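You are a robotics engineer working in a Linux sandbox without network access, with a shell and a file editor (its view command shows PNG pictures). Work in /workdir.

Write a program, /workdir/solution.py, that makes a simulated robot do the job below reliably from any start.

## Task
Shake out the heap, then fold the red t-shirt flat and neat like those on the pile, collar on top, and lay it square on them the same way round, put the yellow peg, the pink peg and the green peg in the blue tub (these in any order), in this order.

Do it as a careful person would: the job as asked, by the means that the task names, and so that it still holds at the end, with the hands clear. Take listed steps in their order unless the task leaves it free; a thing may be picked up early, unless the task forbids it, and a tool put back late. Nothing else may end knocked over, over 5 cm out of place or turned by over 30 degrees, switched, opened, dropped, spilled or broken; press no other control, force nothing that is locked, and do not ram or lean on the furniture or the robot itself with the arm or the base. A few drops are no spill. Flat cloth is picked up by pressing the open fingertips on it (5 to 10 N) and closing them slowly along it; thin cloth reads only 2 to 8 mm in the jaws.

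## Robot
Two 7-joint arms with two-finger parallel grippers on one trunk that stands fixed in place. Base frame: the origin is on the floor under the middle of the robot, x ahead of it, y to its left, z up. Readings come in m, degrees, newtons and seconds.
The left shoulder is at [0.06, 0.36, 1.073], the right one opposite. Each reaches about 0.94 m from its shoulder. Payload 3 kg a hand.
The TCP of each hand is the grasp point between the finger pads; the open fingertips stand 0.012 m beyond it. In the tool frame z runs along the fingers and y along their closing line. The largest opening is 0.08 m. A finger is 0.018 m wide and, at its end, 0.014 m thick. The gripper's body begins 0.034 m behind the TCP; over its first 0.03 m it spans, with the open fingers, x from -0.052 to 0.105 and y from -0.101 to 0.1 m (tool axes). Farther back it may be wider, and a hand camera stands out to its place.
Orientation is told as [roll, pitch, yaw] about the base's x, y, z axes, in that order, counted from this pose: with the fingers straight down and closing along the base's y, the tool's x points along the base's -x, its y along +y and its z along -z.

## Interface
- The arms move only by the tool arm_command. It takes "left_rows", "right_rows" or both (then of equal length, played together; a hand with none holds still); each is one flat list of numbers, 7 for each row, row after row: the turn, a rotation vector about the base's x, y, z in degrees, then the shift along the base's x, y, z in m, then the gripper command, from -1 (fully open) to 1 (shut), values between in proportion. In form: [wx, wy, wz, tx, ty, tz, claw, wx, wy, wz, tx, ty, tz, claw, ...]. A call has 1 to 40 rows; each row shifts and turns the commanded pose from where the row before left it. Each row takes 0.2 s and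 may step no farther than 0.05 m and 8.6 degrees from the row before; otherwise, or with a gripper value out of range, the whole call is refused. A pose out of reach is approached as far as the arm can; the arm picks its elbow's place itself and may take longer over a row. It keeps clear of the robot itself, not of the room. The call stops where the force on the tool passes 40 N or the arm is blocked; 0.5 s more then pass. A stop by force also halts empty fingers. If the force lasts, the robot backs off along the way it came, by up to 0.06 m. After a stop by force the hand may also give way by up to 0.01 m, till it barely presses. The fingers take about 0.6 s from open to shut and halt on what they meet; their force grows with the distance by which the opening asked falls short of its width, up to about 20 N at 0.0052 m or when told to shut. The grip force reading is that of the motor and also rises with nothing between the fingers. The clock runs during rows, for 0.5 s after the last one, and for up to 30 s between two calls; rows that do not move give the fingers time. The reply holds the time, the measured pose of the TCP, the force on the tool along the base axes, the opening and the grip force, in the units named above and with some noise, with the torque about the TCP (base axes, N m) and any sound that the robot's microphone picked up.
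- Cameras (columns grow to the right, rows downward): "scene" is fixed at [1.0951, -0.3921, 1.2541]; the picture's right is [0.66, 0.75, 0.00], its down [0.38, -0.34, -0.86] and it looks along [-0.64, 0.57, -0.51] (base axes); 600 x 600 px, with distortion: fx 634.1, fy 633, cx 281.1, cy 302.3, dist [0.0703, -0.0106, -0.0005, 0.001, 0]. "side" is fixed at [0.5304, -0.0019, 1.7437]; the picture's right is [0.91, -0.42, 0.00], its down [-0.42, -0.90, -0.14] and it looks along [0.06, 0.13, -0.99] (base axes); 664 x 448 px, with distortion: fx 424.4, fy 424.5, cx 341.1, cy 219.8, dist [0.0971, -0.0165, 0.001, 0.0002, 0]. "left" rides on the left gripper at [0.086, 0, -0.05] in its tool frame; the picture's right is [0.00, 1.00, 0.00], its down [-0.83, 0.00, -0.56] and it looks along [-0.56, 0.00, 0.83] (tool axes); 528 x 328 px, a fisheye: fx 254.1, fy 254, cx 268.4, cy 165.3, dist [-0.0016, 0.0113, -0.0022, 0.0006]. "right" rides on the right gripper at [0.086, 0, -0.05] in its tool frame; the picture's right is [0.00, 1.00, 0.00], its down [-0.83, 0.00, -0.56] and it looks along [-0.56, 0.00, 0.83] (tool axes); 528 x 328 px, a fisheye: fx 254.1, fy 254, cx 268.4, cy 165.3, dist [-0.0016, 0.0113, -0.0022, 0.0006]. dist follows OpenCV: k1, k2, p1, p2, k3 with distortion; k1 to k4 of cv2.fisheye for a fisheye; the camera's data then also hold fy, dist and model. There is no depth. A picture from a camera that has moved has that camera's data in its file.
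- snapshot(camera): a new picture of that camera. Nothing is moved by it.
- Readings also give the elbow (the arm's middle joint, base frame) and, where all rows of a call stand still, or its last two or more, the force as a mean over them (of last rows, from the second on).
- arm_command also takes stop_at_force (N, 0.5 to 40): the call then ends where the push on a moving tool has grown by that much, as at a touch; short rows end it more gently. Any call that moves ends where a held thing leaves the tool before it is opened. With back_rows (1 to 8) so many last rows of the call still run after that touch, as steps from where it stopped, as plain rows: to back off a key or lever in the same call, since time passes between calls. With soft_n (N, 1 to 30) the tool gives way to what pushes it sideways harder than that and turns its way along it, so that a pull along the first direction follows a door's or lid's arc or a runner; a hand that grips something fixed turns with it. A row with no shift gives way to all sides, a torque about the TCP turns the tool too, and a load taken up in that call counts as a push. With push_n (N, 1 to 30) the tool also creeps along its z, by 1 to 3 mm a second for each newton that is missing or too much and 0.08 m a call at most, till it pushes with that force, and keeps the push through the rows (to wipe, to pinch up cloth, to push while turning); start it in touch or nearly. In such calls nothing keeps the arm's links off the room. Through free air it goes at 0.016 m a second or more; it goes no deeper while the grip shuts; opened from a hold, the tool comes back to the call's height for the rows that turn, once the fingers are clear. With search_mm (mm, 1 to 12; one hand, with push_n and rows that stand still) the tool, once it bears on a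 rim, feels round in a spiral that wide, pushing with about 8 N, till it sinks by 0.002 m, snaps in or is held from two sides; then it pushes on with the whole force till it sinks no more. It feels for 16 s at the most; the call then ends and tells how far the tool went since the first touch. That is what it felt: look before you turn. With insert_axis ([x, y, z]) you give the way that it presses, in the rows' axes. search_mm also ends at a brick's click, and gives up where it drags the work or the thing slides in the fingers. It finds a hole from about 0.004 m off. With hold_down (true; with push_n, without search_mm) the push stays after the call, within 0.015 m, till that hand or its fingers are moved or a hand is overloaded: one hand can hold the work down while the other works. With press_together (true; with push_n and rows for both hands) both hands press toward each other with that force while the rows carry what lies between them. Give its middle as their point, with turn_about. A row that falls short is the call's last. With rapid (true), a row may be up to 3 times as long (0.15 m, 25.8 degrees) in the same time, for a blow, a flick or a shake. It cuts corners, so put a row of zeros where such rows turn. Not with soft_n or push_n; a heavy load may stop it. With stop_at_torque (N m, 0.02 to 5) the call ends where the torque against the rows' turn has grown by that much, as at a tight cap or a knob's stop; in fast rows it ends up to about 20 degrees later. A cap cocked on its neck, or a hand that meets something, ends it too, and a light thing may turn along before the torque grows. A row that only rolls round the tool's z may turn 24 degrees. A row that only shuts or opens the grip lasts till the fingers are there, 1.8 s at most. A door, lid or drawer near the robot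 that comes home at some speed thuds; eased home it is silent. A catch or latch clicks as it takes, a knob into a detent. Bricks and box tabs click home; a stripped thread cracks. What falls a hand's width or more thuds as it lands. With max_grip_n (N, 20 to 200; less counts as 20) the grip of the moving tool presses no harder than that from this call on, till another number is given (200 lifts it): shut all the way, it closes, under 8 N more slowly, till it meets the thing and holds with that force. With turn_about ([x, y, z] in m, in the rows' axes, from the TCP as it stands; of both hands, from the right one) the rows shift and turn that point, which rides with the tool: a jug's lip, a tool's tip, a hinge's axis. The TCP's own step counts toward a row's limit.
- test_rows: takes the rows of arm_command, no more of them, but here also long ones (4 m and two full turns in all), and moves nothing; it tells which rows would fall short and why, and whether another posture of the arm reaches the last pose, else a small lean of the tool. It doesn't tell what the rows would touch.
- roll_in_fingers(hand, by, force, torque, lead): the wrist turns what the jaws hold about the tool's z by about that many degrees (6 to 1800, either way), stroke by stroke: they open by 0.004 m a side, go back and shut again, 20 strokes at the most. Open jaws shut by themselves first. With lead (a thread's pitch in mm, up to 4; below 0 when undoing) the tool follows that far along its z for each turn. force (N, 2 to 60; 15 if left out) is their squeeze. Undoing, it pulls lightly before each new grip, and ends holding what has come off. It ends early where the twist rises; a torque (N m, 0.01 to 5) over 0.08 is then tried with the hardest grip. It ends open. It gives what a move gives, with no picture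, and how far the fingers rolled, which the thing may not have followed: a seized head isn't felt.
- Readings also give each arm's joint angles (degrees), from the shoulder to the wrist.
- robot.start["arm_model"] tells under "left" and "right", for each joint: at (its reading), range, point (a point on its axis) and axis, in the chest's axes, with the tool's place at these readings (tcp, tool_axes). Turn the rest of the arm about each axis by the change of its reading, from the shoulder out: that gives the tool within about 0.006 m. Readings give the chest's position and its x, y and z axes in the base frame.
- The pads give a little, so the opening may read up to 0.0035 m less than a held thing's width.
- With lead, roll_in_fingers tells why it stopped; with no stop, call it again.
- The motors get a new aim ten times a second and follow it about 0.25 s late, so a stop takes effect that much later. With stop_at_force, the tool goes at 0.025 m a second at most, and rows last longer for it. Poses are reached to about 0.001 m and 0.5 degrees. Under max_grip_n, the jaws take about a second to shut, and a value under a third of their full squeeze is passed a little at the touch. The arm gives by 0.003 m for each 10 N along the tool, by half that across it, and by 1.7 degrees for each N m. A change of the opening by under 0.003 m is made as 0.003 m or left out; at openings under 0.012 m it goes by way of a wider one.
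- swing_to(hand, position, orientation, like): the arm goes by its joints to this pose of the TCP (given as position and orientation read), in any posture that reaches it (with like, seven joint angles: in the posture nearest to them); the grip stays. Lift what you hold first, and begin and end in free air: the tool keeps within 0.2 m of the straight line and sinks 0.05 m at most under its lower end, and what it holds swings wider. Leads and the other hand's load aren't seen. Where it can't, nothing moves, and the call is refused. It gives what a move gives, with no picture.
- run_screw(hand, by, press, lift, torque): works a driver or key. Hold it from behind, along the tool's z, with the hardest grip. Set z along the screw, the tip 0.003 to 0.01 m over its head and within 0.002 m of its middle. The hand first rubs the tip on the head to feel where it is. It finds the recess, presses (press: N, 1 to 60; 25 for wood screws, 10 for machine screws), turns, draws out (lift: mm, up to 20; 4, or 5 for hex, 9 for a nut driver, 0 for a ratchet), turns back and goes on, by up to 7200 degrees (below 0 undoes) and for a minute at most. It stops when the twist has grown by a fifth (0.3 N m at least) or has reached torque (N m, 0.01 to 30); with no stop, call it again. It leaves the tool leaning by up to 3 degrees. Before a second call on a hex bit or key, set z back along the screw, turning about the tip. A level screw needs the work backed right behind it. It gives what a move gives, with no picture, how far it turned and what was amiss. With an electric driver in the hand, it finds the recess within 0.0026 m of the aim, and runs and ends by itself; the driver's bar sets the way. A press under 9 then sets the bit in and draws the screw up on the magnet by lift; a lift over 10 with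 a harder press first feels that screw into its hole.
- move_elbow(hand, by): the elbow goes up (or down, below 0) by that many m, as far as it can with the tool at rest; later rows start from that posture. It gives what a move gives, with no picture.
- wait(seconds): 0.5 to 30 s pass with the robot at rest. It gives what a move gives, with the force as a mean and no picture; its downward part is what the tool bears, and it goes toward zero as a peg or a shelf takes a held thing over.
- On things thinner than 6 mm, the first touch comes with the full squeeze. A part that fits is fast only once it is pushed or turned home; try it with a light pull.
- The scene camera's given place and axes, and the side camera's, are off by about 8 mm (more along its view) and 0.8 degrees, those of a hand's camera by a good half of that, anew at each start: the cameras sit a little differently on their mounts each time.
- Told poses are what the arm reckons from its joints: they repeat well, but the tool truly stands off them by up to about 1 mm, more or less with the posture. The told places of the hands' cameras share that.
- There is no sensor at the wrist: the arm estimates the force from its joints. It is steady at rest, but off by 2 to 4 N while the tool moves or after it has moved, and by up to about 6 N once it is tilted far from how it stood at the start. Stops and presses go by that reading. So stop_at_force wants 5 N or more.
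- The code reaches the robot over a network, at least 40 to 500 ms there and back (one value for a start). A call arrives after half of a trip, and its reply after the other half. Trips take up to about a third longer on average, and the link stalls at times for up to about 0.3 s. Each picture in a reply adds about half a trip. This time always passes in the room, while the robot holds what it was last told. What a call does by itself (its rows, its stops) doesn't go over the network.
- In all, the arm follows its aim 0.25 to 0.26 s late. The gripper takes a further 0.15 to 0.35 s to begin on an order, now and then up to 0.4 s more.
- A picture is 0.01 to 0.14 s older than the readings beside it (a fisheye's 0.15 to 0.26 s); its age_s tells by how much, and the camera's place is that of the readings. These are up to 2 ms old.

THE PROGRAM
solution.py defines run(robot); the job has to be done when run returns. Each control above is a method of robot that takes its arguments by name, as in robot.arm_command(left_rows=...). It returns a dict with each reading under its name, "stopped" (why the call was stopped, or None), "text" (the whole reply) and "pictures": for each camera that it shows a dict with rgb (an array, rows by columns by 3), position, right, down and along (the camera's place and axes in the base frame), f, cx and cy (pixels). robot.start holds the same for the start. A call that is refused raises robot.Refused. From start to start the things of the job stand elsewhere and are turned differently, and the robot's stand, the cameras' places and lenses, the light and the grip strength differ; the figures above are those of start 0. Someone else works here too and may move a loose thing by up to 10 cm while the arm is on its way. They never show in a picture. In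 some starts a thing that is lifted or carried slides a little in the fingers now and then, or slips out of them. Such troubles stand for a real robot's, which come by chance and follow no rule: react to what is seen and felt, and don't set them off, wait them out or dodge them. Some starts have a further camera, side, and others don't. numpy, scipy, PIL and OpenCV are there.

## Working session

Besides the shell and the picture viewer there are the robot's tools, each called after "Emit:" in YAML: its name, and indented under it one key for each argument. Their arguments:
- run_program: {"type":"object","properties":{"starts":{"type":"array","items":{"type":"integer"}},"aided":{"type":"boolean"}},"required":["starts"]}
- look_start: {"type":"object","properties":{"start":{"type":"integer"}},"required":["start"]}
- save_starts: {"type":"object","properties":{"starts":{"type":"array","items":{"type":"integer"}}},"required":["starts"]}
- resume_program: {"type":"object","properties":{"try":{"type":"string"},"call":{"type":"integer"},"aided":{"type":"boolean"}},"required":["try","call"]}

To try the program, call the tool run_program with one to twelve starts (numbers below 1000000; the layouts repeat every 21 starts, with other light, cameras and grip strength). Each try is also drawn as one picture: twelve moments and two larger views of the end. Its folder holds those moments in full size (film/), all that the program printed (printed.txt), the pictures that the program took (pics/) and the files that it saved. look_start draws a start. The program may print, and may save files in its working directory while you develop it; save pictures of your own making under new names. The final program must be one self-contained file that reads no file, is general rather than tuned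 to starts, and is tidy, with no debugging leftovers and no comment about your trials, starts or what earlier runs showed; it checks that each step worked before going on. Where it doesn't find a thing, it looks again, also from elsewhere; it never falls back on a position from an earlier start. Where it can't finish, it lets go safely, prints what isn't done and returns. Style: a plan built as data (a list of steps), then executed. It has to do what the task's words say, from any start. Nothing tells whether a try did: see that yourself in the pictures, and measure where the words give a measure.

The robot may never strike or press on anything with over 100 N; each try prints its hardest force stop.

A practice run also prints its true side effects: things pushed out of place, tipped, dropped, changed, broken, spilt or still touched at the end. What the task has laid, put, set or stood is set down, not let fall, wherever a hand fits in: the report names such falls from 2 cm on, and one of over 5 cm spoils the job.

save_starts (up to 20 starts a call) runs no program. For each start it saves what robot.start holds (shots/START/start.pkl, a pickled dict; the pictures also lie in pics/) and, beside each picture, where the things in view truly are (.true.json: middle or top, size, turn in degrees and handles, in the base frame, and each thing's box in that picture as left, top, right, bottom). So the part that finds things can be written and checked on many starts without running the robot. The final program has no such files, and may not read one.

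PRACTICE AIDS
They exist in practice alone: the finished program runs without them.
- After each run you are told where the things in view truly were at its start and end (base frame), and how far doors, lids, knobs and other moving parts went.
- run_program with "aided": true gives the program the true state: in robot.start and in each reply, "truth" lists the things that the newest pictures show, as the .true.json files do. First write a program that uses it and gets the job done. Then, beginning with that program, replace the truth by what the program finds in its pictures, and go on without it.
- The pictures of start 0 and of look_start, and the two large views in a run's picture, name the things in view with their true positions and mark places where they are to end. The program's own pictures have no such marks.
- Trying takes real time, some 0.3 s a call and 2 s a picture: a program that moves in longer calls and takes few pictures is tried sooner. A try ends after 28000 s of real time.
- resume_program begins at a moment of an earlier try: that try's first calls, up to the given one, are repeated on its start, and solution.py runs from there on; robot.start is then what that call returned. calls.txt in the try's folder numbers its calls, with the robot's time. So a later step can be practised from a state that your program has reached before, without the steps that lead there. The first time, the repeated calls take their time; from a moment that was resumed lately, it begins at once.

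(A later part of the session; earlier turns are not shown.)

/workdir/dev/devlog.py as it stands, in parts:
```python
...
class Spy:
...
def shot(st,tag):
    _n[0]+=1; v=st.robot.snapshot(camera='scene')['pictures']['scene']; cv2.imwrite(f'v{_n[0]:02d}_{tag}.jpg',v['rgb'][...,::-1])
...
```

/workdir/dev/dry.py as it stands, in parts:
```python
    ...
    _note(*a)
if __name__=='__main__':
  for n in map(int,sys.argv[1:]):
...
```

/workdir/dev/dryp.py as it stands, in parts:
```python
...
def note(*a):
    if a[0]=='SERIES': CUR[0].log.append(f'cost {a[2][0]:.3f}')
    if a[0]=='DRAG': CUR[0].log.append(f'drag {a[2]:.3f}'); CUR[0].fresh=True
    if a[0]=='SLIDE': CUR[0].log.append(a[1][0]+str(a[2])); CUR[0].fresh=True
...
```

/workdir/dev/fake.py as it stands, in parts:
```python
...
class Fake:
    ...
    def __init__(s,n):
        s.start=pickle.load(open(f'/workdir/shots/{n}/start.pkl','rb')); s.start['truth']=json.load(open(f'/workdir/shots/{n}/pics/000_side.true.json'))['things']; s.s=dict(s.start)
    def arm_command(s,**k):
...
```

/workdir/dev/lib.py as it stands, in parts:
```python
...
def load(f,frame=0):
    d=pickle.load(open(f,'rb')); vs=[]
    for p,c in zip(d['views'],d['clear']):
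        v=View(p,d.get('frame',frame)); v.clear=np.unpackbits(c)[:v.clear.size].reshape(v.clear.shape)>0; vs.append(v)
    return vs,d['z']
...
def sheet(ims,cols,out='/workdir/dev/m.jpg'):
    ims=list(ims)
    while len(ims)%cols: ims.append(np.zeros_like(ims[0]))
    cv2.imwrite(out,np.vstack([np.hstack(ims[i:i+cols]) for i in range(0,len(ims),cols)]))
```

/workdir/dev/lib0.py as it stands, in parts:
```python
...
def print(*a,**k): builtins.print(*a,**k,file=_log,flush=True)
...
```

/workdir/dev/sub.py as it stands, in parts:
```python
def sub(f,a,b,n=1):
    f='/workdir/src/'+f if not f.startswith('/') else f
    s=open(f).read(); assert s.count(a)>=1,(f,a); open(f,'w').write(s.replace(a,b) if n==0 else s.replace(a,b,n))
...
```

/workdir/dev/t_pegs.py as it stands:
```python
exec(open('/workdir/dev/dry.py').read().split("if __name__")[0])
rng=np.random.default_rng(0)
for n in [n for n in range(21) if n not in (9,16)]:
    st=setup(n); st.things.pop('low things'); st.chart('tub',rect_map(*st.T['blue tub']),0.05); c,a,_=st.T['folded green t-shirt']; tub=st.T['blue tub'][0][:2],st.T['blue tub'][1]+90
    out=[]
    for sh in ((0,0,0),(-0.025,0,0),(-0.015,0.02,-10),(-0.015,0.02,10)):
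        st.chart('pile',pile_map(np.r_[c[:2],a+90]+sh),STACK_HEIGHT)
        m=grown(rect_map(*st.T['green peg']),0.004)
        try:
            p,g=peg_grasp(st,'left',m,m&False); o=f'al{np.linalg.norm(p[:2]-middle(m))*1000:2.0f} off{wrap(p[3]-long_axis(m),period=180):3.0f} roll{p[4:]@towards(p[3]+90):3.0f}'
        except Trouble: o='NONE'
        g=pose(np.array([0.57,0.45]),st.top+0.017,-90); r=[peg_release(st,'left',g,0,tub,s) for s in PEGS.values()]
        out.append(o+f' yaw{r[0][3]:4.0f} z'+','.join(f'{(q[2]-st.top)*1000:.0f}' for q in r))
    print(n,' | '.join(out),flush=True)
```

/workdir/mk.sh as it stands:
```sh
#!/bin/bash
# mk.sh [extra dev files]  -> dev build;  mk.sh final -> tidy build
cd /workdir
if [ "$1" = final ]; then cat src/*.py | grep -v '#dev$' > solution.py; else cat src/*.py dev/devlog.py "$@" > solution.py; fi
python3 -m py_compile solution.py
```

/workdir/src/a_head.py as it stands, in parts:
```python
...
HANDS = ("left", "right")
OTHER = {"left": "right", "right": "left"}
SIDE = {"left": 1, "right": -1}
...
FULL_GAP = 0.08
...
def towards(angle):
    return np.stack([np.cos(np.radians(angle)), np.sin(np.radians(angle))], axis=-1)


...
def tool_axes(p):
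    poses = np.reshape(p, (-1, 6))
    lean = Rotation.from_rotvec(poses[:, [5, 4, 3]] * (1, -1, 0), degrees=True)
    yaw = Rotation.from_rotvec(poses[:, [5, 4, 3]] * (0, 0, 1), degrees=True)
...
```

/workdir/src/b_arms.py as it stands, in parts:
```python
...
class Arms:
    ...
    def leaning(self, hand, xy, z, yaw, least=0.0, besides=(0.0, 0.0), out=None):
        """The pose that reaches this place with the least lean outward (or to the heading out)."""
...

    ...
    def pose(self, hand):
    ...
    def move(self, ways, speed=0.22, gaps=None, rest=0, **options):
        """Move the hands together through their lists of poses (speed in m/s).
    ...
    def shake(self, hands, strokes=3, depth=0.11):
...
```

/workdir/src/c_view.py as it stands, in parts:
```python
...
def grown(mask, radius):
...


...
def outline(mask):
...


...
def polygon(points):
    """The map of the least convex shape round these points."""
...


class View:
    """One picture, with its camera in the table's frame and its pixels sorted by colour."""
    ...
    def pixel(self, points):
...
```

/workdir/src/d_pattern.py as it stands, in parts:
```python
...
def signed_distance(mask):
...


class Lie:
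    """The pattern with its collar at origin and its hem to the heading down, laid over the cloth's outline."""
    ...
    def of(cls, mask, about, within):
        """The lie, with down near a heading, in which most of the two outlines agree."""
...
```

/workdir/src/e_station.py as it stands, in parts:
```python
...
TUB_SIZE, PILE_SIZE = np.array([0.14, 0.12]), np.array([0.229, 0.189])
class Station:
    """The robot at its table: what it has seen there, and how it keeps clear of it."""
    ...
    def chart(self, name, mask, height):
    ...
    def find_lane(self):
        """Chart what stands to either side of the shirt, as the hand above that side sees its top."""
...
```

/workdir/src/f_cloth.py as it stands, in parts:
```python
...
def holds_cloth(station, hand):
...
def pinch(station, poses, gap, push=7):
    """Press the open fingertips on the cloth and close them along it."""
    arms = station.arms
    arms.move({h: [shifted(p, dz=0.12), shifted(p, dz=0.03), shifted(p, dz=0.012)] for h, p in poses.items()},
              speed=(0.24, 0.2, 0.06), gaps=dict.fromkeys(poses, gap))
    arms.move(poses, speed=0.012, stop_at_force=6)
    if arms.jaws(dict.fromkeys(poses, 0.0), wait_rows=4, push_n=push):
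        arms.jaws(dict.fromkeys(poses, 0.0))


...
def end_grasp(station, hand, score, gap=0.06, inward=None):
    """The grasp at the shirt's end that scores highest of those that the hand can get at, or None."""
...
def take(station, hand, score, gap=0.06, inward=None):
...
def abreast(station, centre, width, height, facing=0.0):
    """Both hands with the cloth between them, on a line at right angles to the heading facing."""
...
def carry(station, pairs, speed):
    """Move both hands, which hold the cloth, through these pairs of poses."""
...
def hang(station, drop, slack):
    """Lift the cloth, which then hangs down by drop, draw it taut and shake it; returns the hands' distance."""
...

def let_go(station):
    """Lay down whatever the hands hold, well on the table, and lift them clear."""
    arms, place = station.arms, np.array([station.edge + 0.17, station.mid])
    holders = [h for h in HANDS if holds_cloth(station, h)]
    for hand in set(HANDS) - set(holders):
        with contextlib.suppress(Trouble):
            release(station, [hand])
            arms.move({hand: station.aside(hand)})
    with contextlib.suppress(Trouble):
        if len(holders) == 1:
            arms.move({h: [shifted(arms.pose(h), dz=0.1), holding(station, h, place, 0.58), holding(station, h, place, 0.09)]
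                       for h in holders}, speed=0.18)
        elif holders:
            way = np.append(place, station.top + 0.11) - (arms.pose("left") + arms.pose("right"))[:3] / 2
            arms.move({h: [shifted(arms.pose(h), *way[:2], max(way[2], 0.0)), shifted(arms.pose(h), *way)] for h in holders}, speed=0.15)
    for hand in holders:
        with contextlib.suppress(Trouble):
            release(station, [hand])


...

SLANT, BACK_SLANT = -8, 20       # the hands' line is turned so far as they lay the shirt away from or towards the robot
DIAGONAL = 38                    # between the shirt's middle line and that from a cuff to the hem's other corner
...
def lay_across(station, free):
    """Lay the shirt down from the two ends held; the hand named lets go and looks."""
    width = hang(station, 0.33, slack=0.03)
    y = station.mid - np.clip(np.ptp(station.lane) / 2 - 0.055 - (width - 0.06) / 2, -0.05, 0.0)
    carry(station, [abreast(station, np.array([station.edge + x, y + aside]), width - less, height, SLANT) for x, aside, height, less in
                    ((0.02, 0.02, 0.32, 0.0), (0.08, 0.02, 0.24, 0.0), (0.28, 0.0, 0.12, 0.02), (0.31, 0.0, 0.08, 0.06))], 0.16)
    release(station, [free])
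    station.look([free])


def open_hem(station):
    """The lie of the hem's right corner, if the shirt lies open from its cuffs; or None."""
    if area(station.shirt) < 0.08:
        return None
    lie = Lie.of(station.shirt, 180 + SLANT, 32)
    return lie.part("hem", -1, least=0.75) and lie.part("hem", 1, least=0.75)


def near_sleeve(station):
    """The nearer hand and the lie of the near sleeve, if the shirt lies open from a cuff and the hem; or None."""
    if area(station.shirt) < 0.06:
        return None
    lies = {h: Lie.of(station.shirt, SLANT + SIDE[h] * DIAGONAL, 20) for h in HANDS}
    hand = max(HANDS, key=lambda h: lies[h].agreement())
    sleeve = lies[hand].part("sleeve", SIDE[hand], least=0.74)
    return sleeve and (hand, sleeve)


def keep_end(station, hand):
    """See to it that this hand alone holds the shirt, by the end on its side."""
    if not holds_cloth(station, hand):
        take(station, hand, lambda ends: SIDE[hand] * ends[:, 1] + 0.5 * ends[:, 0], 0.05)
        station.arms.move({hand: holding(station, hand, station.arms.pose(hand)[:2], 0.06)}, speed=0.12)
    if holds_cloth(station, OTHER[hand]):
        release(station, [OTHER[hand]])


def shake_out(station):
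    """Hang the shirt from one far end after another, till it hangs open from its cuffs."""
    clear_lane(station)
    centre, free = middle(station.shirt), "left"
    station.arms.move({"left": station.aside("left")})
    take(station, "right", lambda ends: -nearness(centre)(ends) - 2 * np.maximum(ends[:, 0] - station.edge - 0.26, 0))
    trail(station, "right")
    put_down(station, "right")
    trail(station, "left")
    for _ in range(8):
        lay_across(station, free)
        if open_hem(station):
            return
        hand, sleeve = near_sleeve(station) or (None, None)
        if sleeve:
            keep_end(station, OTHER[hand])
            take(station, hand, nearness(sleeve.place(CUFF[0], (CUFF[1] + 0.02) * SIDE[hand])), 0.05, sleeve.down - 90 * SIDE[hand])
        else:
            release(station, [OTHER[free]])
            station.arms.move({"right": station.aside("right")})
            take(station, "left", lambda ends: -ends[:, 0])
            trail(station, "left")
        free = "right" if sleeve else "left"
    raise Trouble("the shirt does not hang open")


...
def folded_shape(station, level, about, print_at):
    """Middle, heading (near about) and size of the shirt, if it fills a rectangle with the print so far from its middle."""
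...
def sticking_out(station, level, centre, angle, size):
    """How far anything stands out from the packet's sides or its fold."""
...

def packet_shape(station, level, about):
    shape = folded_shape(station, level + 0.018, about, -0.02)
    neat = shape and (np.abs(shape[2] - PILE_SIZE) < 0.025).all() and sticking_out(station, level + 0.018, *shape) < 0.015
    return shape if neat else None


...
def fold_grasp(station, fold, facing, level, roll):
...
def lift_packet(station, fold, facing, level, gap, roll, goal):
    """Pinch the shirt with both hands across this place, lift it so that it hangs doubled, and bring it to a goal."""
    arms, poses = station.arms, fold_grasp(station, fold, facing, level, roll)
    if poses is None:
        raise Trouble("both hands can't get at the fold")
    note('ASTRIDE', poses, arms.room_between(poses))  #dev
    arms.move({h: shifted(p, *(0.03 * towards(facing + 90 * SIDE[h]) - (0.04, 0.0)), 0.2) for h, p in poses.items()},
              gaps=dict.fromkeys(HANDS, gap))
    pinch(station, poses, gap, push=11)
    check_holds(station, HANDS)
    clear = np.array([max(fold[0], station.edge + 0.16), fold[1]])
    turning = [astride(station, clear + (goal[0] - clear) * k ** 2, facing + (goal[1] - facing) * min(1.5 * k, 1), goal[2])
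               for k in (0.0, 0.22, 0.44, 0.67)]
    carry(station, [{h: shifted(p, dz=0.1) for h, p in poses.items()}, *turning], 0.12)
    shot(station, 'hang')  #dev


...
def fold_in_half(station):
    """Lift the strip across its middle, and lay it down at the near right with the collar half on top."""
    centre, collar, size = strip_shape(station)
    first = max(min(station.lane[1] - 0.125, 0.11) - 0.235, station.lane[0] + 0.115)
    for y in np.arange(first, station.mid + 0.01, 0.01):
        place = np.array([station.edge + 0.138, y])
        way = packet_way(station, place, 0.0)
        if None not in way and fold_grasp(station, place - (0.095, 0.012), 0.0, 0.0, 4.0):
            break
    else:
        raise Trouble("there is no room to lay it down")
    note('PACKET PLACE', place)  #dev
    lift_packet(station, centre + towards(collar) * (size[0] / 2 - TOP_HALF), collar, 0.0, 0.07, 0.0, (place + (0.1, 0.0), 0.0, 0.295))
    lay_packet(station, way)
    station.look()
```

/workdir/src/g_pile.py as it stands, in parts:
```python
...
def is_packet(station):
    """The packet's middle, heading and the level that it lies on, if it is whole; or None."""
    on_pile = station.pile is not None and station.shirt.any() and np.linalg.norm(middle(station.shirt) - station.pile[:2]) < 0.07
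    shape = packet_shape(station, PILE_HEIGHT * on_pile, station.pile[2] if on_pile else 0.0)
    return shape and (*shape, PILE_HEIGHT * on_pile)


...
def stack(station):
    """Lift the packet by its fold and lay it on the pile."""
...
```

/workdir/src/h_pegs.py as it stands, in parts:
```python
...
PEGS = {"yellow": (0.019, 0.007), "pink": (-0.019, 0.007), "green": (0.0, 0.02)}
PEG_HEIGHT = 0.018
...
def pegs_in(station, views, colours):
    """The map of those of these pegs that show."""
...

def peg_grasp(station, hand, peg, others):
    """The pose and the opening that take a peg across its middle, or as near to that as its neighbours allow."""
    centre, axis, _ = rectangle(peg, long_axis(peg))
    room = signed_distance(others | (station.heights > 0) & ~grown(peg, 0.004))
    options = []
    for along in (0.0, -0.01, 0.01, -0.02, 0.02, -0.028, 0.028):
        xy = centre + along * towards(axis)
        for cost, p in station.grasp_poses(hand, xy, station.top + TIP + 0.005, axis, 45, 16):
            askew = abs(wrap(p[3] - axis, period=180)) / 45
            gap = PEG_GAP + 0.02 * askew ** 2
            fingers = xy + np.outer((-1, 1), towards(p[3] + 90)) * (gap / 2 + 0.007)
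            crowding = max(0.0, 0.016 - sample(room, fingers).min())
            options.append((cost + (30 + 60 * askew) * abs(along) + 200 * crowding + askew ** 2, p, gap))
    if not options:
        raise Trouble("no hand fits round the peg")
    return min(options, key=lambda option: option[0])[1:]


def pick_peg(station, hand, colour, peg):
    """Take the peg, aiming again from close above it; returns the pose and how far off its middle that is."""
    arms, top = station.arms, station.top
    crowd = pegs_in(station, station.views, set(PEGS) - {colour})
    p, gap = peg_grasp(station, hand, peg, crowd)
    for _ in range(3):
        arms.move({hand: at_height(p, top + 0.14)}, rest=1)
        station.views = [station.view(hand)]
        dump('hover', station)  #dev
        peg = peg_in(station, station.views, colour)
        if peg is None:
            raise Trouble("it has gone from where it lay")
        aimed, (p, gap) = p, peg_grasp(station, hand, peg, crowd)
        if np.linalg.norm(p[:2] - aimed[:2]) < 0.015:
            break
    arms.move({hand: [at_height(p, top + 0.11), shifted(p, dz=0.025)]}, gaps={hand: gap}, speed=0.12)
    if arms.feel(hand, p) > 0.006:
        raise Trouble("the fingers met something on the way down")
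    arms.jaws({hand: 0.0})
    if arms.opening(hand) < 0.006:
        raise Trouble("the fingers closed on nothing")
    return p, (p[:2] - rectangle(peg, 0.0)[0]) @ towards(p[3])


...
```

View /workdir/dev/m.jpg

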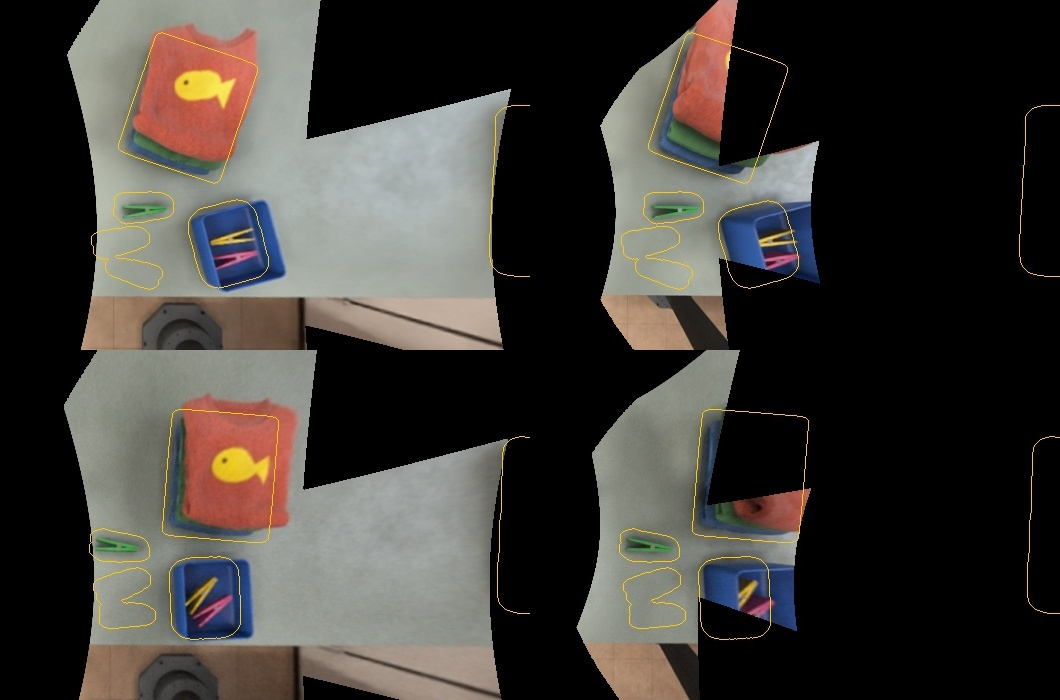

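```bash
cd /workdir && cp -r src old/src_045 && grep -h "another go" runs/045_start*/printed.txt | sort | uniq -c; cat dev/sub.py; cat > /tmp/p.py <<'E'
exec(open('/workdir/dev/sub.py').read())
f='f_cloth.py'
sub(f,'''SLANT, BACK_SLANT = -8, 20       # the hands' line is turned so far as they lay the shirt away from or towards the robot''',
'''SLANT, BACK_SLANT = 8, 20        # the hands' line is turned so far as they lay the shirt away from or towards the robot''')
sub(f,'''    """Lay the shirt down from the two ends held; the hand named lets go and looks."""
    width = hang(station, 0.33, slack=0.03)
    y = station.mid - np.clip(np.ptp(station.lane) / 2 - 0.055 - (width - 0.06) / 2, -0.05, 0.0)
    carry(station, [abreast(station, np.array([station.edge + x, y + aside]), width - less, height, SLANT) for x, aside, height, less in
                    ((0.02, 0.02, 0.32, 0.0), (0.08, 0.02, 0.24, 0.0), (0.28, 0.0, 0.12, 0.02), (0.31, 0.0, 0.08, 0.06))], 0.16)
''','''    """Lay the shirt down from the two ends held; the hand named lets go over the bare table, and looks."""
    width, side = hang(station, 0.33, slack=0.03), SIDE[free]
    y = station.mid + side * np.clip(np.ptp(station.lane) / 2 - 0.055 - (width - 0.06) / 2, -0.05, 0.0)
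    way = ((0.02, 0.02, 0.32, 0.0), (0.08, 0.02, 0.24, 0.0), (0.28, 0.0, 0.12, 0.02), (0.31, 0.0, 0.08, 0.06))
    carry(station, [abreast(station, np.array([station.edge + x, y - side * aside]), width - less, height, side * SLANT)
                    for x, aside, height, less in way], 0.16)
''')
sub(f,"lie = Lie.of(station.shirt, 180 + SLANT, 32)","lie = Lie.of(station.shirt, 180, 36)")
sub(f,"lies = {h: Lie.of(station.shirt, SLANT + SIDE[h] * DIAGONAL, 20) for h in HANDS}","lies = {h: Lie.of(station.shirt, SIDE[h] * DIAGONAL, 28) for h in HANDS}")
sub(f,'''def keep_end(station, hand):
    """See to it that this hand alone holds the shirt, by the end on its side."""
    if not holds_cloth(station, hand):
        take(station, hand, lambda ends: SIDE[hand] * ends[:, 1] + 0.5 * ends[:, 0], 0.05)
''','''def outwardness(hand):
    return lambda ends: ends[:, :2] @ towards(63 * SIDE[hand])


def has_end(station, hand):
    """Whether this hand holds the shirt's end on its side, or can take it again by its very tip."""
    if holds_cloth(station, hand):
        return True
    score = outwardness(hand)
    grasp = end_grasp(station, hand, score, 0.05)
    note('END', hand, grasp and score(outline(station.shirt)).max() - score(grasp[0][None])[0])  #dev
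    return grasp and score(grasp[0][None])[0] > score(outline(station.shirt)).max() - 0.045


def keep_end(station, hand):
    """See to it that this hand alone holds the shirt, by the end on its side."""
    if not holds_cloth(station, hand):
        take(station, hand, outwardness(hand), 0.05)
''')
sub(f,'''        if open_hem(station):
            return
        hand, sleeve = near_sleeve(station) or (None, None)
        if sleeve:
''','''        is_open = open_hem(station)
        if is_open and has_end(station, "left"):
            return
        hand, sleeve = not is_open and near_sleeve(station) or (None, None)
        if sleeve and has_end(station, OTHER[hand]):
''')
sub(f,'''def packet_shape(station, level, about):
    shape = folded_shape(station, level + 0.018, about, -0.02)
    neat = shape and (np.abs(shape[2] - PILE_SIZE) < 0.025).all() and sticking_out(station, level + 0.018, *shape) < 0.015
    return shape if neat else None
''','''def packet_shape(station, level, about, leeway=0.0):
    """Middle, heading and size of the shirt, if it lies folded as neatly as the task asks, give or take the leeway."""
    shape = folded_shape(station, level + 0.018, about, -0.02)
    neat = (shape and (np.abs(shape[2] - PILE_SIZE) < 0.025 + leeway / 2).all()
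            and sticking_out(station, level + 0.018, *shape) < 0.015 + leeway)
    return shape if neat else None
''')
sub(f,"fold_grasp(station, place - (0.095, 0.012), 0.0, 0.0, 4.0)","fold_grasp(station, place - (0.088, 0.018), 0.0, 0.0, 4.0)")
sub(f,'''    arms, poses = station.arms, fold_grasp(station, fold, facing, level, roll)
    if poses is None:
''','''    arms = station.arms
    poses = next(filter(None, (fold_grasp(station, fold + aside * towards(facing + 90), facing, level, roll)
                               for aside in (0.0, 0.007, -0.007, 0.014, -0.014))), None)
    if poses is None:
''')
f='g_pile.py'
sub(f,'''    """The packet's middle, heading and the level that it lies on, if it is whole; or None."""''',
'''    """The packet's middle, heading, size and the level that it lies on, if it can come out neat on the pile; or None."""''')
sub(f,"station.pile[2] if on_pile else 0.0)","station.pile[2] if on_pile else 0.0, leeway=0.008)")
f='h_pegs.py'
sub(f,"axis, 45, 16):","axis, 60, 16):")
sub(f,'''def peg_grasp(station, hand, peg, others):''','''def peg_grasp(station, hand, peg):''')
sub(f,"room = signed_distance(others | (station.heights > 0) & ~grown(peg, 0.004))","room = signed_distance((station.heights > 0) & ~grown(peg, 0.004))")
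sub(f,'''    crowd = pegs_in(station, station.views, set(PEGS) - {colour})
    p, gap = peg_grasp(station, hand, peg, crowd)
''','''    station.chart("pegs", pegs_in(station, station.views, set(PEGS) - {colour}), PEG_HEIGHT)
    p, gap = peg_grasp(station, hand, peg)
''')
sub(f,"peg_grasp(station, hand, peg, crowd)","peg_grasp(station, hand, peg)")
E
python3 /tmp/p.py; sed -i "s/peg_grasp(st,'left',m,m&False)/peg_grasp(st,'left',m)/; s/((0,0,0),(-0.025,0,0),(-0.015,0.02,-10),(-0.015,0.02,10))/((0,0,0),(-0.035,0,0),(-0.025,0.025,-10),(-0.025,0.025,15))/; s/out.append(o+f.*/out.append(o)/" dev/t_pegs.py; python3 dev/t_pegs.py
```

```text
      4 The green peg needs another go: no hand fits round the peg
def sub(f,a,b,n=1):
    f='/workdir/src/'+f if not f.startswith('/') else f
    s=open(f).read(); assert s.count(a)>=1,(f,a); open(f,'w').write(s.replace(a,b) if n==0 else s.replace(a,b,n))
def cut(f,a,b,new):
    """replace from the start of a up to (not including) b"""
    f='/workdir/src/'+f; s=open(f).read(); i=s.index(a); k=len(s) if b is None else s.index(b,i+1); open(f,'w').write(s[:i]+new+s[k:])
0 al 1 off -1 roll  0 | al 1 off -1 roll  0 | al 1 off -1 roll  0 | al 1 off -1 roll  0
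1 al 0 off  0 roll  0 | al 0 off  0 roll  0 | al 0 off  0 roll  0 | al 0 off  0 roll  0
2 al 0 off 16 roll  0 | al 0 off 16 roll  0 | al 0 off 31 roll  0 | al10 off 16 roll  0
3 al 0 off -1 roll  0 | al 0 off -1 roll  0 | al 0 off -1 roll  0 | al 0 off -1 roll  0
4 al 0 off  1 roll  0 | al 0 off  1 roll  0 | al10 off  1 roll  0 | al 0 off  1 roll  0
5 al 0 off 46 roll  0 | al28 off 31 roll -0 | al 0 off 61 roll -0 | al20 off 31 roll  8
6 al 0 off 30 roll -0 | al28 off 15 roll  0 | al 0 off-45 roll 12 | al20 off 30 roll -0
7 al 0 off 15 roll  0 | al 0 off 15 roll -0 | al28 off 30 roll  0 | al 0 off 30 roll  0
8 al 0 off  0 roll  0 | al 0 off  0 roll  0 | al 0 off  0 roll  0 | al 0 off  0 roll  0
10 al 0 off  1 roll  0 | al 0 off  1 roll  0 | al10 off 16 roll  0 | al10 off  1 roll  0
11 al 0 off  0 roll  0 | al 0 off  0 roll  0 | al 0 off  0 roll  0 | al 0 off  0 roll  0
12 al 0 off -0 roll  0 | al 0 off -0 roll  0 | al10 off -0 roll  0 | al 0 off -0 roll  0
13 al 0 off 45 roll -0 | al 0 off-60 roll 12 | al 0 off-45 roll 12 | al 0 off-60 roll 12
14 al 0 off -0 roll  0 | al 0 off -0 roll  0 | al 0 off 15 roll -0 | al10 off -0 roll  0
15 al 0 off -1 roll  0 | al 0 off -1 roll  0 | al 0 off -1 roll  0 | al 0 off -1 roll  0
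17 al10 off -0 roll  0 | al 0 off -0 roll  0 | al 0 off 15 roll  0 | al10 off -0 roll  0
18 al20 off 29 roll  0 | al10 off 29 roll  0 | al 0 off 44 roll -0 | al20 off 44 roll  4
19 al20 off -0 roll  0 | al28 off 15 roll  0 | al28 off 30 roll  4 | al28 off 15 roll  0
20 al 0 off -2 roll  0 | al 0 off -2 roll  0 | al28 off -2 roll  0 | al 0 off -2 roll  0
```

```bash
cd /workdir && cat > /tmp/a.py <<'E'
exec(open('/workdir/dev/lib.py').read())
r=[]
for f in sorted(glob.glob('runs/045_start[56]*/v*_l*.pkl')+glob.glob('runs/043_start2*/v*_l*.pkl')):
    vs,z=load(f)
    for v in vs:
        p=v.picture; o=[]
        for s in (-1,1):
            d=np.array([-0.086,s*0.047,0.05])@np.array([[0,1,0],[-0.83,0,-0.56],[-0.56,0,0.83]]).T
            u,w=np.round(v.pixel(v.position+v.axes@d)).astype(int)
            o.append(np.median(v.chroma[w-8:w+9,u-8:u+9,0]))
        r.append((max(o),f,u,w))
r.sort(); print(len(r),[round(float(x[0]),2) for x in r[::len(r)//10]]); [print(x) for x in r[-6:]]
E
python3 /tmp/a.py; grep -n "^ *21[5-9]\|^ *22[0-2]" runs/045_start50/calls.txt | cut -c1-100; grep -E "^(TABLE|TOP)" runs/045_start50/log.txt
```

```text
299 [0.04, 0.05, 0.05, 0.06, 0.06, 0.07, 0.07, 0.08, 0.09, 0.1, 0.12]
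(np.float32(0.11928868), 'runs/045_start61/v51_look.pkl', np.int64(384), np.int64(272))
(np.float32(0.11972928), 'runs/045_start61/v15_look.pkl', np.int64(384), np.int64(272))
(np.float32(0.120859146), 'runs/045_start61/v18_look.pkl', np.int64(384), np.int64(272))
(np.float32(0.12704897), 'runs/045_start61/v24_look.pkl', np.int64(384), np.int64(272))
(np.float32(0.17515278), 'runs/045_start50/v22_lane.pkl', np.int64(384), np.int64(272))
(np.float32(0.20367312), 'runs/045_start50/v21_lane.pkl', np.int64(384), np.int64(272))
215:215 529.6 s arm_command
216:216 530.4 s arm_command
217:217 532.8 s arm_command
218:218 533.0 s snapshot
219:219 533.2 s snapshot
220:220 535.8 s arm_command
221:221 536.8 s arm_command
222:222 537.6 s arm_command
TABLE 0.0 0.5190000000000002 [-0.3  0.3]
TOP 0.7397
```

```bash
cd /workdir && sed -i 's/s\*0.047/s*0.042/; s/np.median(v.chroma\[w-8:w+9,u-8:u+9,0\])/np.mean(v.chroma[w-6:w+7,u-6:u+7,0]>0.4)/' /tmp/a.py && python3 /tmp/a.py
cat > /tmp/p.py <<'E'
exec(open('/workdir/dev/sub.py').read())
f='f_cloth.py'
sub(f,'''def let_go(station):
''','''def snagged(station, hand):
    """Whether cloth hangs on a fingertip of this hand, which is wide open."""
    view, p = station.view(hand), station.arms.pose(hand)
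    tips = view.pixel(p[:3] + np.outer((-1, 1), tool_axes(p)[:, 1]) * (FULL_GAP / 2 + 0.002)).astype(int)
    note('SNAG', hand, [np.mean(view.chroma[v - 6:v + 7, u - 6:u + 7, 0] > 0.4) for u, v in tips])  #dev
    return any(np.mean(view.chroma[v - 6:v + 7, u - 6:u + 7, 0] > 0.4) > 0.3 for u, v in tips)


def shake_off(station, hand):
    """If the shirt has caught on a finger, set it down on the table and work the finger out of it."""
    arms, place = station.arms, np.array([station.edge + 0.17, station.mid])
    for yaw in (-90, -30, -150):
        arms.move({hand: station.aside(hand)}, gaps={hand: FULL_GAP}, rest=3)
        if not snagged(station, hand):
            return
        high, low = (arms.leaning(hand, place, station.top + height, yaw * SIDE[hand]) for height in (0.55, 0.2))
        arms.move({hand: [high, low]}, gaps={hand: 0.03})
        arms.shake([hand])


def let_go(station):
''')
E
python3 /tmp/p.py
cat > dev/e25.py <<'E'

def run(robot):
    robot = Spy(robot)
    st = Station(robot); st.edge=0.519; st.lane=np.array([-0.288,0.216]); st.top=0.7397
    st.chart("basket", polygon(np.array([[0.53,-0.29],[0.85,-0.29],[0.85,-0.55],[0.53,-0.55]])), 0.098)
    shake_off(st,'left'); shake_off(st,'right')
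    shot(st,'end')
    st.find_lane()
E
./mk.sh dev/e25.py
```

```text
299 [0.0, 0.0, 0.0, 0.0, 0.0, 0.0, 0.0, 0.0, 0.0, 0.0, 0.0]
(np.float64(0.0), 'runs/045_start62/v42_look.pkl', np.int64(373), np.int64(274))
(np.float64(0.0), 'runs/045_start62/v42_look.pkl', np.int64(373), np.int64(274))
(np.float64(0.0), 'runs/045_start62/v47_look.pkl', np.int64(373), np.int64(274))
(np.float64(0.0), 'runs/045_start62/v47_look.pkl', np.int64(373), np.int64(274))
(np.float64(1.0), 'runs/045_start50/v21_lane.pkl', np.int64(373), np.int64(274))
(np.float64(1.0), 'runs/045_start50/v22_lane.pkl', np.int64(373), np.int64(274))
```

Emit:
resume_program:
  try: "045_start50"
  call: 216

```text
start 50: the program ran to its end; ended at 547 s after 12 calls; force stops 2, the hardest at 40 N; side effects: none; picture: runs/046_start50/film.png
truly, at the start (base frame, m): small red t-shirt middle [0.77, -0.013, 0.775], its own corners (two of the hem, then the upper outer ends) [[0.763, -0.057, 0.741], [0.743, -0.007, 0.742], [0.76, 0.103, 0.741], [0.828, -0.053, 0.741]], the middle of its top edge [0.771, 0.017, 0.796], 18% lying open; yellow peg middle [0.57, 0.49, 0.749], turned -93.0 degrees; peg tub top [0.626, 0.324, 0.744], turned -85.0 degrees; pink peg middle [0.633, 0.49, 0.749], turned -107.0 degrees; green peg middle [0.709, 0.501, 0.749], turned -59.0 degrees; blue tub middle [0.626, 0.324, 0.765], turned -85.0 degrees
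truly, at the end (base frame, m): small red t-shirt middle [0.705, -0.025, 0.781], its own corners (two of the hem, then the upper outer ends) [[0.788, 0.026, 0.742], [0.68, 0.034, 0.75], [0.667, -0.073, 0.77], [0.686, -0.094, 0.741]], the middle of its top edge [0.713, -0.062, 0.826], 15% lying open; yellow peg middle [0.57, 0.49, 0.749], turned -93.0 degrees; peg tub top [0.626, 0.324, 0.744], turned -85.0 degrees; pink peg middle [0.633, 0.49, 0.749], turned -107.0 degrees; green peg middle [0.709, 0.501, 0.749], turned -59.0 degrees; blue tub middle [0.626, 0.324, 0.765], turned -85.0 degrees
```

```bash
cd /workdir; sed 's/E\[[^]]*\] J\[[^]]*\]//g' runs/046_start50/log.txt | cut -c1-170
```

```text
  #1 t=531.8 w=2334  L[0.548 0.324 1.12 ][  0   0 -60]F[ 2.6 -0.5  0.9] 80.0mm 0.0N   
SNAG left [np.float64(0.0), np.float64(0.0)]
  #3 t=533.5 w=2340  R[ 0.549 -0.396  1.12 ][ 0  0 60]F[-1.6  0.6 -2. ] 80.0mm 0.1N   
SNAG right [np.float64(0.6686390532544378), np.float64(0.0)]
  #5 t=538.1 w=2357  R[ 0.689 -0.036  0.94 ][ 0  0 90]F[ 0.7  0.7 -1.4] 29.7mm 0.1N   
  #6 t=540.4 w=2365 {'rapid': True} R[ 0.69  -0.036  0.94 ][ 0  0 90]F[-0.3 -0.8 -0.5] 29.7mm 0.0N   
  #7 t=543.6 w=2371  R[ 0.548 -0.396  1.121][ 0  0 60]F[-1.3 -0.2 -1.6] 80.0mm 0.0N   
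SNAG right [np.float64(0.0), np.float64(0.0)]
  #10 t=546.5 w=2375  L[0.549 0.234 1.18 ][0 0 0]F[ 0.5 -1.3  1.1] 80.0mm 0.0N  R[ 0.549 -0.305  1.179][0 0 0]F[-0.8 -0.3 -0.3] 80.0mm 0.1N   
DUMP v02_lane call 12 area 0.0199
LANE [-0.288  0.214] 0.5020000000000004
```

```bash
cd /workdir && cat dev/dry.py | head -40; cat > /tmp/a.py <<'E'
exec(open('/workdir/dev/dry.py').read().split("if __name__")[0])
import json
ims=[]
for n in (9,16):
    S=pickle.load(open(f'shots/{n}/start.pkl','rb'))
    im=np.full((600,700,3),255,np.uint8); px=lambda p:(int(300-p[1]*450),int(560-p[0]*450))
    v=View(S['pictures']['scene'],0)
    g=np.stack(np.meshgrid((560-np.arange(600))/450,(300-np.arange(700))/450,indexing='ij'),-1)
    for k in ('scene','side'):
        if k in S['pictures']:
            v=View(S['pictures'][k],0); uv=v.pixel(np.dstack([g,np.full(g.shape[:2],0.74)])).astype(np.float32)
            r=cv2.remap(S['pictures'][k]['rgb'],uv,None,cv2.INTER_LINEAR)[...,::-1]; im[r.sum(2)>0]=r[r.sum(2)>0]
    for s in (1,-1):
        for r in (0.8,0.85,0.92): cv2.circle(im,px((0.06,0.36*s)),int(r*450),(0,255,255) if s>0 else (255,0,255),1)
    T={}
    for f in glob.glob(f'shots/{n}/pics/*.true.json'):
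        J=json.load(open(f)); J=J if isinstance(J,list) else J.get('things',J)
        for t in J: T[t['name']]=t
    for k,t in T.items():
        c=t.get('centre') or t.get('top'); print(n,k,c,t.get('size'),t.get('yaw'))
        cv2.circle(im,px(c),3,(0,0,255),-1); cv2.putText(im,k[:12],px(c),0,0.4,(255,255,255),1)
    ims.append(im)
sheet(ims,2)
E
python3 /tmp/a.py
```

```text
"""kinematic dry run of the cloth and pile steps on the charted layouts, with made-up shirt shapes"""
exec(open('/workdir/dev/lib.py').read())
import sys
VERB=os.environ.get('V','').split(',')
def note(*a):
    if a[0].strip() in VERB: print('      ',*a)
class _S:
    truth={}
    def own(s): return None
_spy=[_S()]
def rect_map(c,a,s): return polygon(rim_points(np.r_[c[:2],a],np.array(s[:2])))
def chart_of(n): return pickle.load(open(sorted(glob.glob(f'/workdir/runs/03[2-3]_start{n}/chart.pkl'))[-1],'rb'))
class Kin(Arms):
    def pose(s,h): return s.at[h].copy()
    def opening(s,h): return 0.004 if s.gap[h]==0 else s.gap[h]
    def jaws(s,gaps,**k): s.gap.update(gaps)
    def move(s,ways,speed=0.22,gaps=None,rest=0,**o):
        s.gap.update(gaps or {}); ways={h:[s.at[h],*np.atleast_2d(w)] for h,w in ways.items()}
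        if o.get('stop_at_force')==5: ways={h:[w[0],shifted(w[0],dy=SIDE[h]*(s.span-(s.at['left'][1]-s.at['right'][1]))/2)] for h,w in ways.items()}
        bad={}
        for i in range(len(next(iter(ways.values())))-1):
            for t in np.linspace(0,1,7)[1:]:
                for h,w in ways.items():
                    p=s.at[h]=w[i]+(w[i+1]-w[i])*t; sp=s.limb(h,p)[2]
                    if sp<-0.008: bad['reach '+h]=min(bad.get('reach '+h,(0,)),(round(sp,3),i,tuple(p.round(2))))
                    tw=-SIDE[h]*(p[3]-s.bearing(h,p))
                    if not -100<tw<190: bad['twist '+h]=(round(tw),i)
                    u=p[:3]+UNDERSIDE@tool_axes(p).T; u=np.vstack([u,[p[:3]+tool_axes(p)@(0,k*(s.gap[h]/2+0.007),TIP-0.003) for k in(-1,1)]])
                    c=(u[:,2]-s.st.top-sample(s.true,u)*1.0)[sample(s.true,u)>0.01]
                    if len(c) and c.min()<0 and not s.sliding: bad['hit '+h]=min(bad.get('hit '+h,(0,)),(round(c.min(),3),i,tuple(p.round(2))))
                r=s.room_between(s.at)
                if r<-0.006: bad['room']=min(bad.get('room',(0,)),(round(r,3),i,t))
        if bad:
            import traceback; print('    !',[f.name for f in traceback.extract_stack()[-4:-1]],str(bad).replace('np.float64',''))
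        return False
def setup(n):
    d=chart_of(n); st=Station(NoRobot()); st.arms=a=Kin(NoRobot()); a.st=st; a.frame=d['frame']; a.span=0.5; a.sliding=False
    st.edge,st.lane,st.top=d['edge'],d['lane'],d['top']; st.T={k:(turn(-a.frame)@t['centre'],t.get('yaw',0)-a.frame,t['size']) for k,t in d['truth'].items() if 'size' in t and 'centre' in t}
    s0=station_of(glob.glob(f'/workdir/runs/03[2-3]_start{n}/v02*.pkl')[0]); s0.shirt=shirt_map(s0.views,s0.top+0.006); s0.lane=middle(s0.shirt)[1]+np.array([-.3,.3]); s0.chart_sides(*s0.views)
    for k,v in s0.things.items(): st.chart(k,*v)
9 small red t-shirt [0.536, -0.549, 0.772] None None
9 yellow peg [0.719, -0.091, 0.749] [0.084, 0.023, 0.018] -122.0
9 peg tub [0.666, -0.24, 0.744] [0.114, 0.134] -145.0
9 pink peg [0.784, -0.109, 0.749] [0.084, 0.023, 0.018] -138.0
9 green peg [0.786, -0.166, 0.749] [0.084, 0.023, 0.018] -136.0
16 small red t-shirt [0.536, -0.549, 0.772] None None
16 yellow peg [0.744, -0.042, 0.749] [0.084, 0.023, 0.018] -4.0
16 peg tub [0.661, -0.197, 0.744] [0.114, 0.134] -128.0
16 pink peg [0.795, -0.095, 0.749] [0.084, 0.023, 0.018] -135.0
16 green peg [0.819, -0.157, 0.749] [0.084, 0.023, 0.018] -134.0
16 blue tub [0.661, -0.197, 0.765] [0.12, 0.14, 0.05] -128.0
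```

View /workdir/dev/m.jpg

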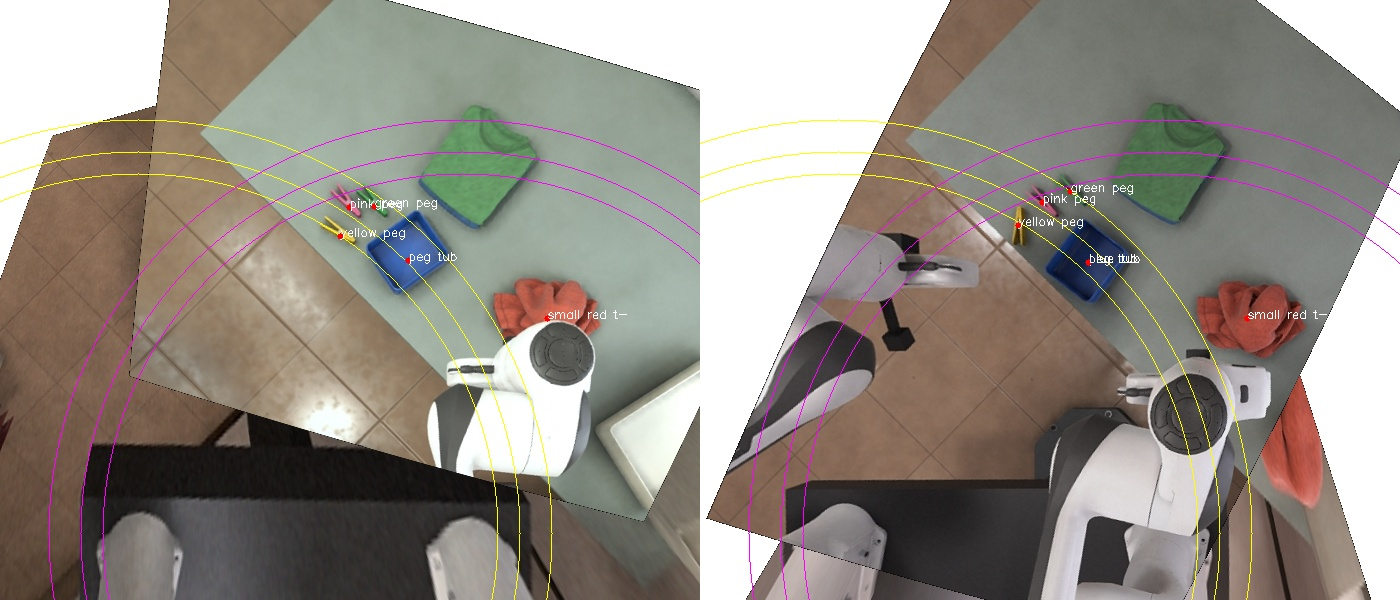

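```bash
cd /workdir && s(){ sed 's/E\[[^]]*\] J\[[^]]*\]//g' | cut -c1-200; }; grep -v PART runs/045_start43/log.txt | grep -B7 "SETBACK shake" | s; echo; grep -v PART runs/045_start54/log.txt | grep -B9 -A12 "SETBACK fold" | s; grep -h "^STEP" runs/045_start55/log.txt; for d in runs/045_start*; do grep -h "^  #" $d/log.txt | tail -1 | cut -c1-28; done
```

```text
  #88 t=239.6 w=1524  L[0.548 0.271 1.12 ][  0   0 -60]F[ 0.8 -2.1  0.3] 80.1mm 0.0N   
TAKE right [ 0.741  0.013  0.752 60.098  0.     0.   ] -119.90218130878132
  #89 t=243.9 w=1536  R[0.741 0.013 0.764][ 0  0 60]F[-0.1 -0.1 -1.1] 60.1mm 0.1N   
  #90 t=246.2 w=1558 {'stop_at_force': 6} R[0.742 0.013 0.757][ 0  0 60]F[-1.1 -0.5 -0.1] 60.1mm 0.2N  stopped in row 5 (right hand): the force on the tool changed by as much as was asked; the command
  #91 t=249.5 w=1585 {'push_n': 7.0} R[0.742 0.014 0.756][ 0  0 60]F[-1.4  0.5  7.1] 3.6mm 35.8N   
  #92 t=255.5 w=1667  L[0.547 0.272 1.12 ][  0   0 -60]F[ 1.2 -3.3 -1.5] 80.1mm 0.1N  R[0.655 0.009 1.355][ 21   2 -63]F[ 2.5  0.2 -3.8] 2.6mm 36.9N   
  #93 t=258.8 w=1756 {'rapid': True} R[0.657 0.009 1.307][ 21   2 -63]F[ 0.7  0.3 -4.4] 2.9mm 36.3N  stopped in row 6 (right hand): the force on the tool passed its limit at 40 N (the readings are fro
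SETBACK shake out the heap stopped in row 6 (right hand): the force on the tool passed its limit at 40 N (the readings are from after the stop); the commanded pose is now the measured one

FLAT 0.001892 0.4090791265760259 -92.89303321260395 [0.124 0.063]
STEP fold its sides under 498.3
FLAT 0.001892 0.4090791265760259 -92.89303321260395 [0.124 0.063]
FLAT 0.001892 0.4090791265760259 -92.89303321260395 [0.124 0.063]
FOLD {'left': (array([   0.698,    0.095,    0.753, -107.893,    3.072,    9.516]), np.float64(-92.89303321260395)), 'right': (array([  0.68 ,  -0.278,   0.753, -77.893,   0.   ,   0.   ]), np.float64
  #176 t=508.4 w=3051  L[0.698 0.095 0.766][   0   10 -108]F[-0.4 -0.9  0.5] 45.1mm 0.1N  R[ 0.68  -0.278  0.764][  0   0 -78]F[-0.8  0.1  0.5] 44.8mm 0.2N   
  #177 t=510.8 w=3059 {'stop_at_force': 6} L[0.699 0.095 0.756][   0   10 -108]F[-0.2  0.5  0.4] 45.1mm 0.0N  R[ 0.68  -0.278  0.756][  0   0 -78]F[ 0.9 -0.3  2.2] 44.8mm 0.2N  stopped in row 6 (right
  #178 t=517.6 w=3097 {'push_n': 9.0} L[0.699 0.095 0.756][   0   10 -108]F[-1.7  0.4  9.2] 3.8mm 28.3N  R[ 0.68  -0.278  0.755][  0   0 -78]F[-1.7  1.8  8.8] 7.4mm 2.8N   
  #179 t=519.4 w=3107  L[0.69  0.091 0.878][   2    8 -108]F[ 0.7 -0.6 -0.5] 3.8mm 27.8N  R[ 0.674 -0.28   0.876][  2   0 -78]F[ 0.   0.3 -0.8] 0.0mm 12.5N  stopped in row 4 (right hand): the held thi
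SETBACK fold its sides under stopped in row 4 (right hand): the held thing left the tool; the commanded pose is now the measured one
  #180 t=521.0 w=3115  R[ 0.674 -0.28   0.875][  2   0 -78]F[ 0.1  0.3 -1. ] 40.0mm 0.0N   
  #181 t=522.8 w=3124  R[ 0.673 -0.28   0.975][  2   0 -78]F[ 0.1 -0.2 -1.5] 40.0mm 0.1N   
  #182 t=527.5 w=3148  R[ 0.544 -0.478  1.121][ 0  0 60]F[0.  2.3 0.1] 40.0mm 0.0N   
  #183 t=534.4 w=3185  L[ 0.683 -0.117  0.831][   0    0 -105]F[ 0.5  0.4 -0.9] 3.8mm 28.0N   
  #184 t=536.2 w=3194  L[ 0.683 -0.117  0.831][   0    0 -105]F[ 0.6  0.4 -0.7] 39.7mm 0.1N   
  #185 t=538.0 w=3203  L[ 0.683 -0.117  0.93 ][   0    0 -105]F[ 0.5  0.3 -0.9] 39.7mm 0.1N   
  #186 t=540.8 w=3206  L[0.673 0.082 1.171][  0   0 -90]F[ 0.8  1.  -0.5] 79.7mm 0.1N  R[ 0.673 -0.318  1.171][ 0  0 90]F[-0.7  1.5  0.6] 80.0mm 0.1N   
DUMP v17_look call 188 area 0.0251
STEP shake out the heap 540.8
  #189 t=546.1 w=3212  L[0.543 0.152 1.18 ][0 0 0]F[-1.   0.5  0.6] 79.7mm 0.0N  R[ 0.543 -0.388  1.18 ][0 0 0]F[-0.6  1.9 -0.2] 80.0mm 0.1N   
DUMP v18_lane call 191 area 0.0249
LANE [-0.354  0.116] 0.4700000000000004
STEP find the table and the heap 0.0
STEP shake out the heap 16.0
STEP lay a shoulder of the shirt bare 141.6
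STEP spread the shirt out 175.5
STEP smooth it with its chest up 204.8
STEP fold its sides under 204.8
STEP fold it in half 240.1
STEP bring the pile within reach 271.9
STEP lay the shirt on the pile 314.9
STEP slide the pile back to its place 352.2
STEP put the yellow peg in the tub 410.5
STEP put the pink peg in the tub 437.3
STEP put the green peg in the tub 461.9
  #370 t=969.6 w=4683  L[0.5
  #302 t=720.0 w=3692  R[ 0.
  #385 t=928.5 w=4460  R[ 0.
  #236 t=554.6 w=3213  R[ 0.
  #212 t=480.4 w=2491  R[ 0.
  #554 t=1533.7 w=6570  L[0.
  #210 t=494.6 w=2556  R[ 0.
  #259 t=532.8 w=2401  L[0.5
  #529 t=1303.1 w=6215  L[0.
  #412 t=924.1 w=4178  R[ 0.
```

```bash
cd /workdir && python3 dev/seq.py 5 045_43:9-11 045_54:15-17 045_61:31-44
```

```text
(no output)
```

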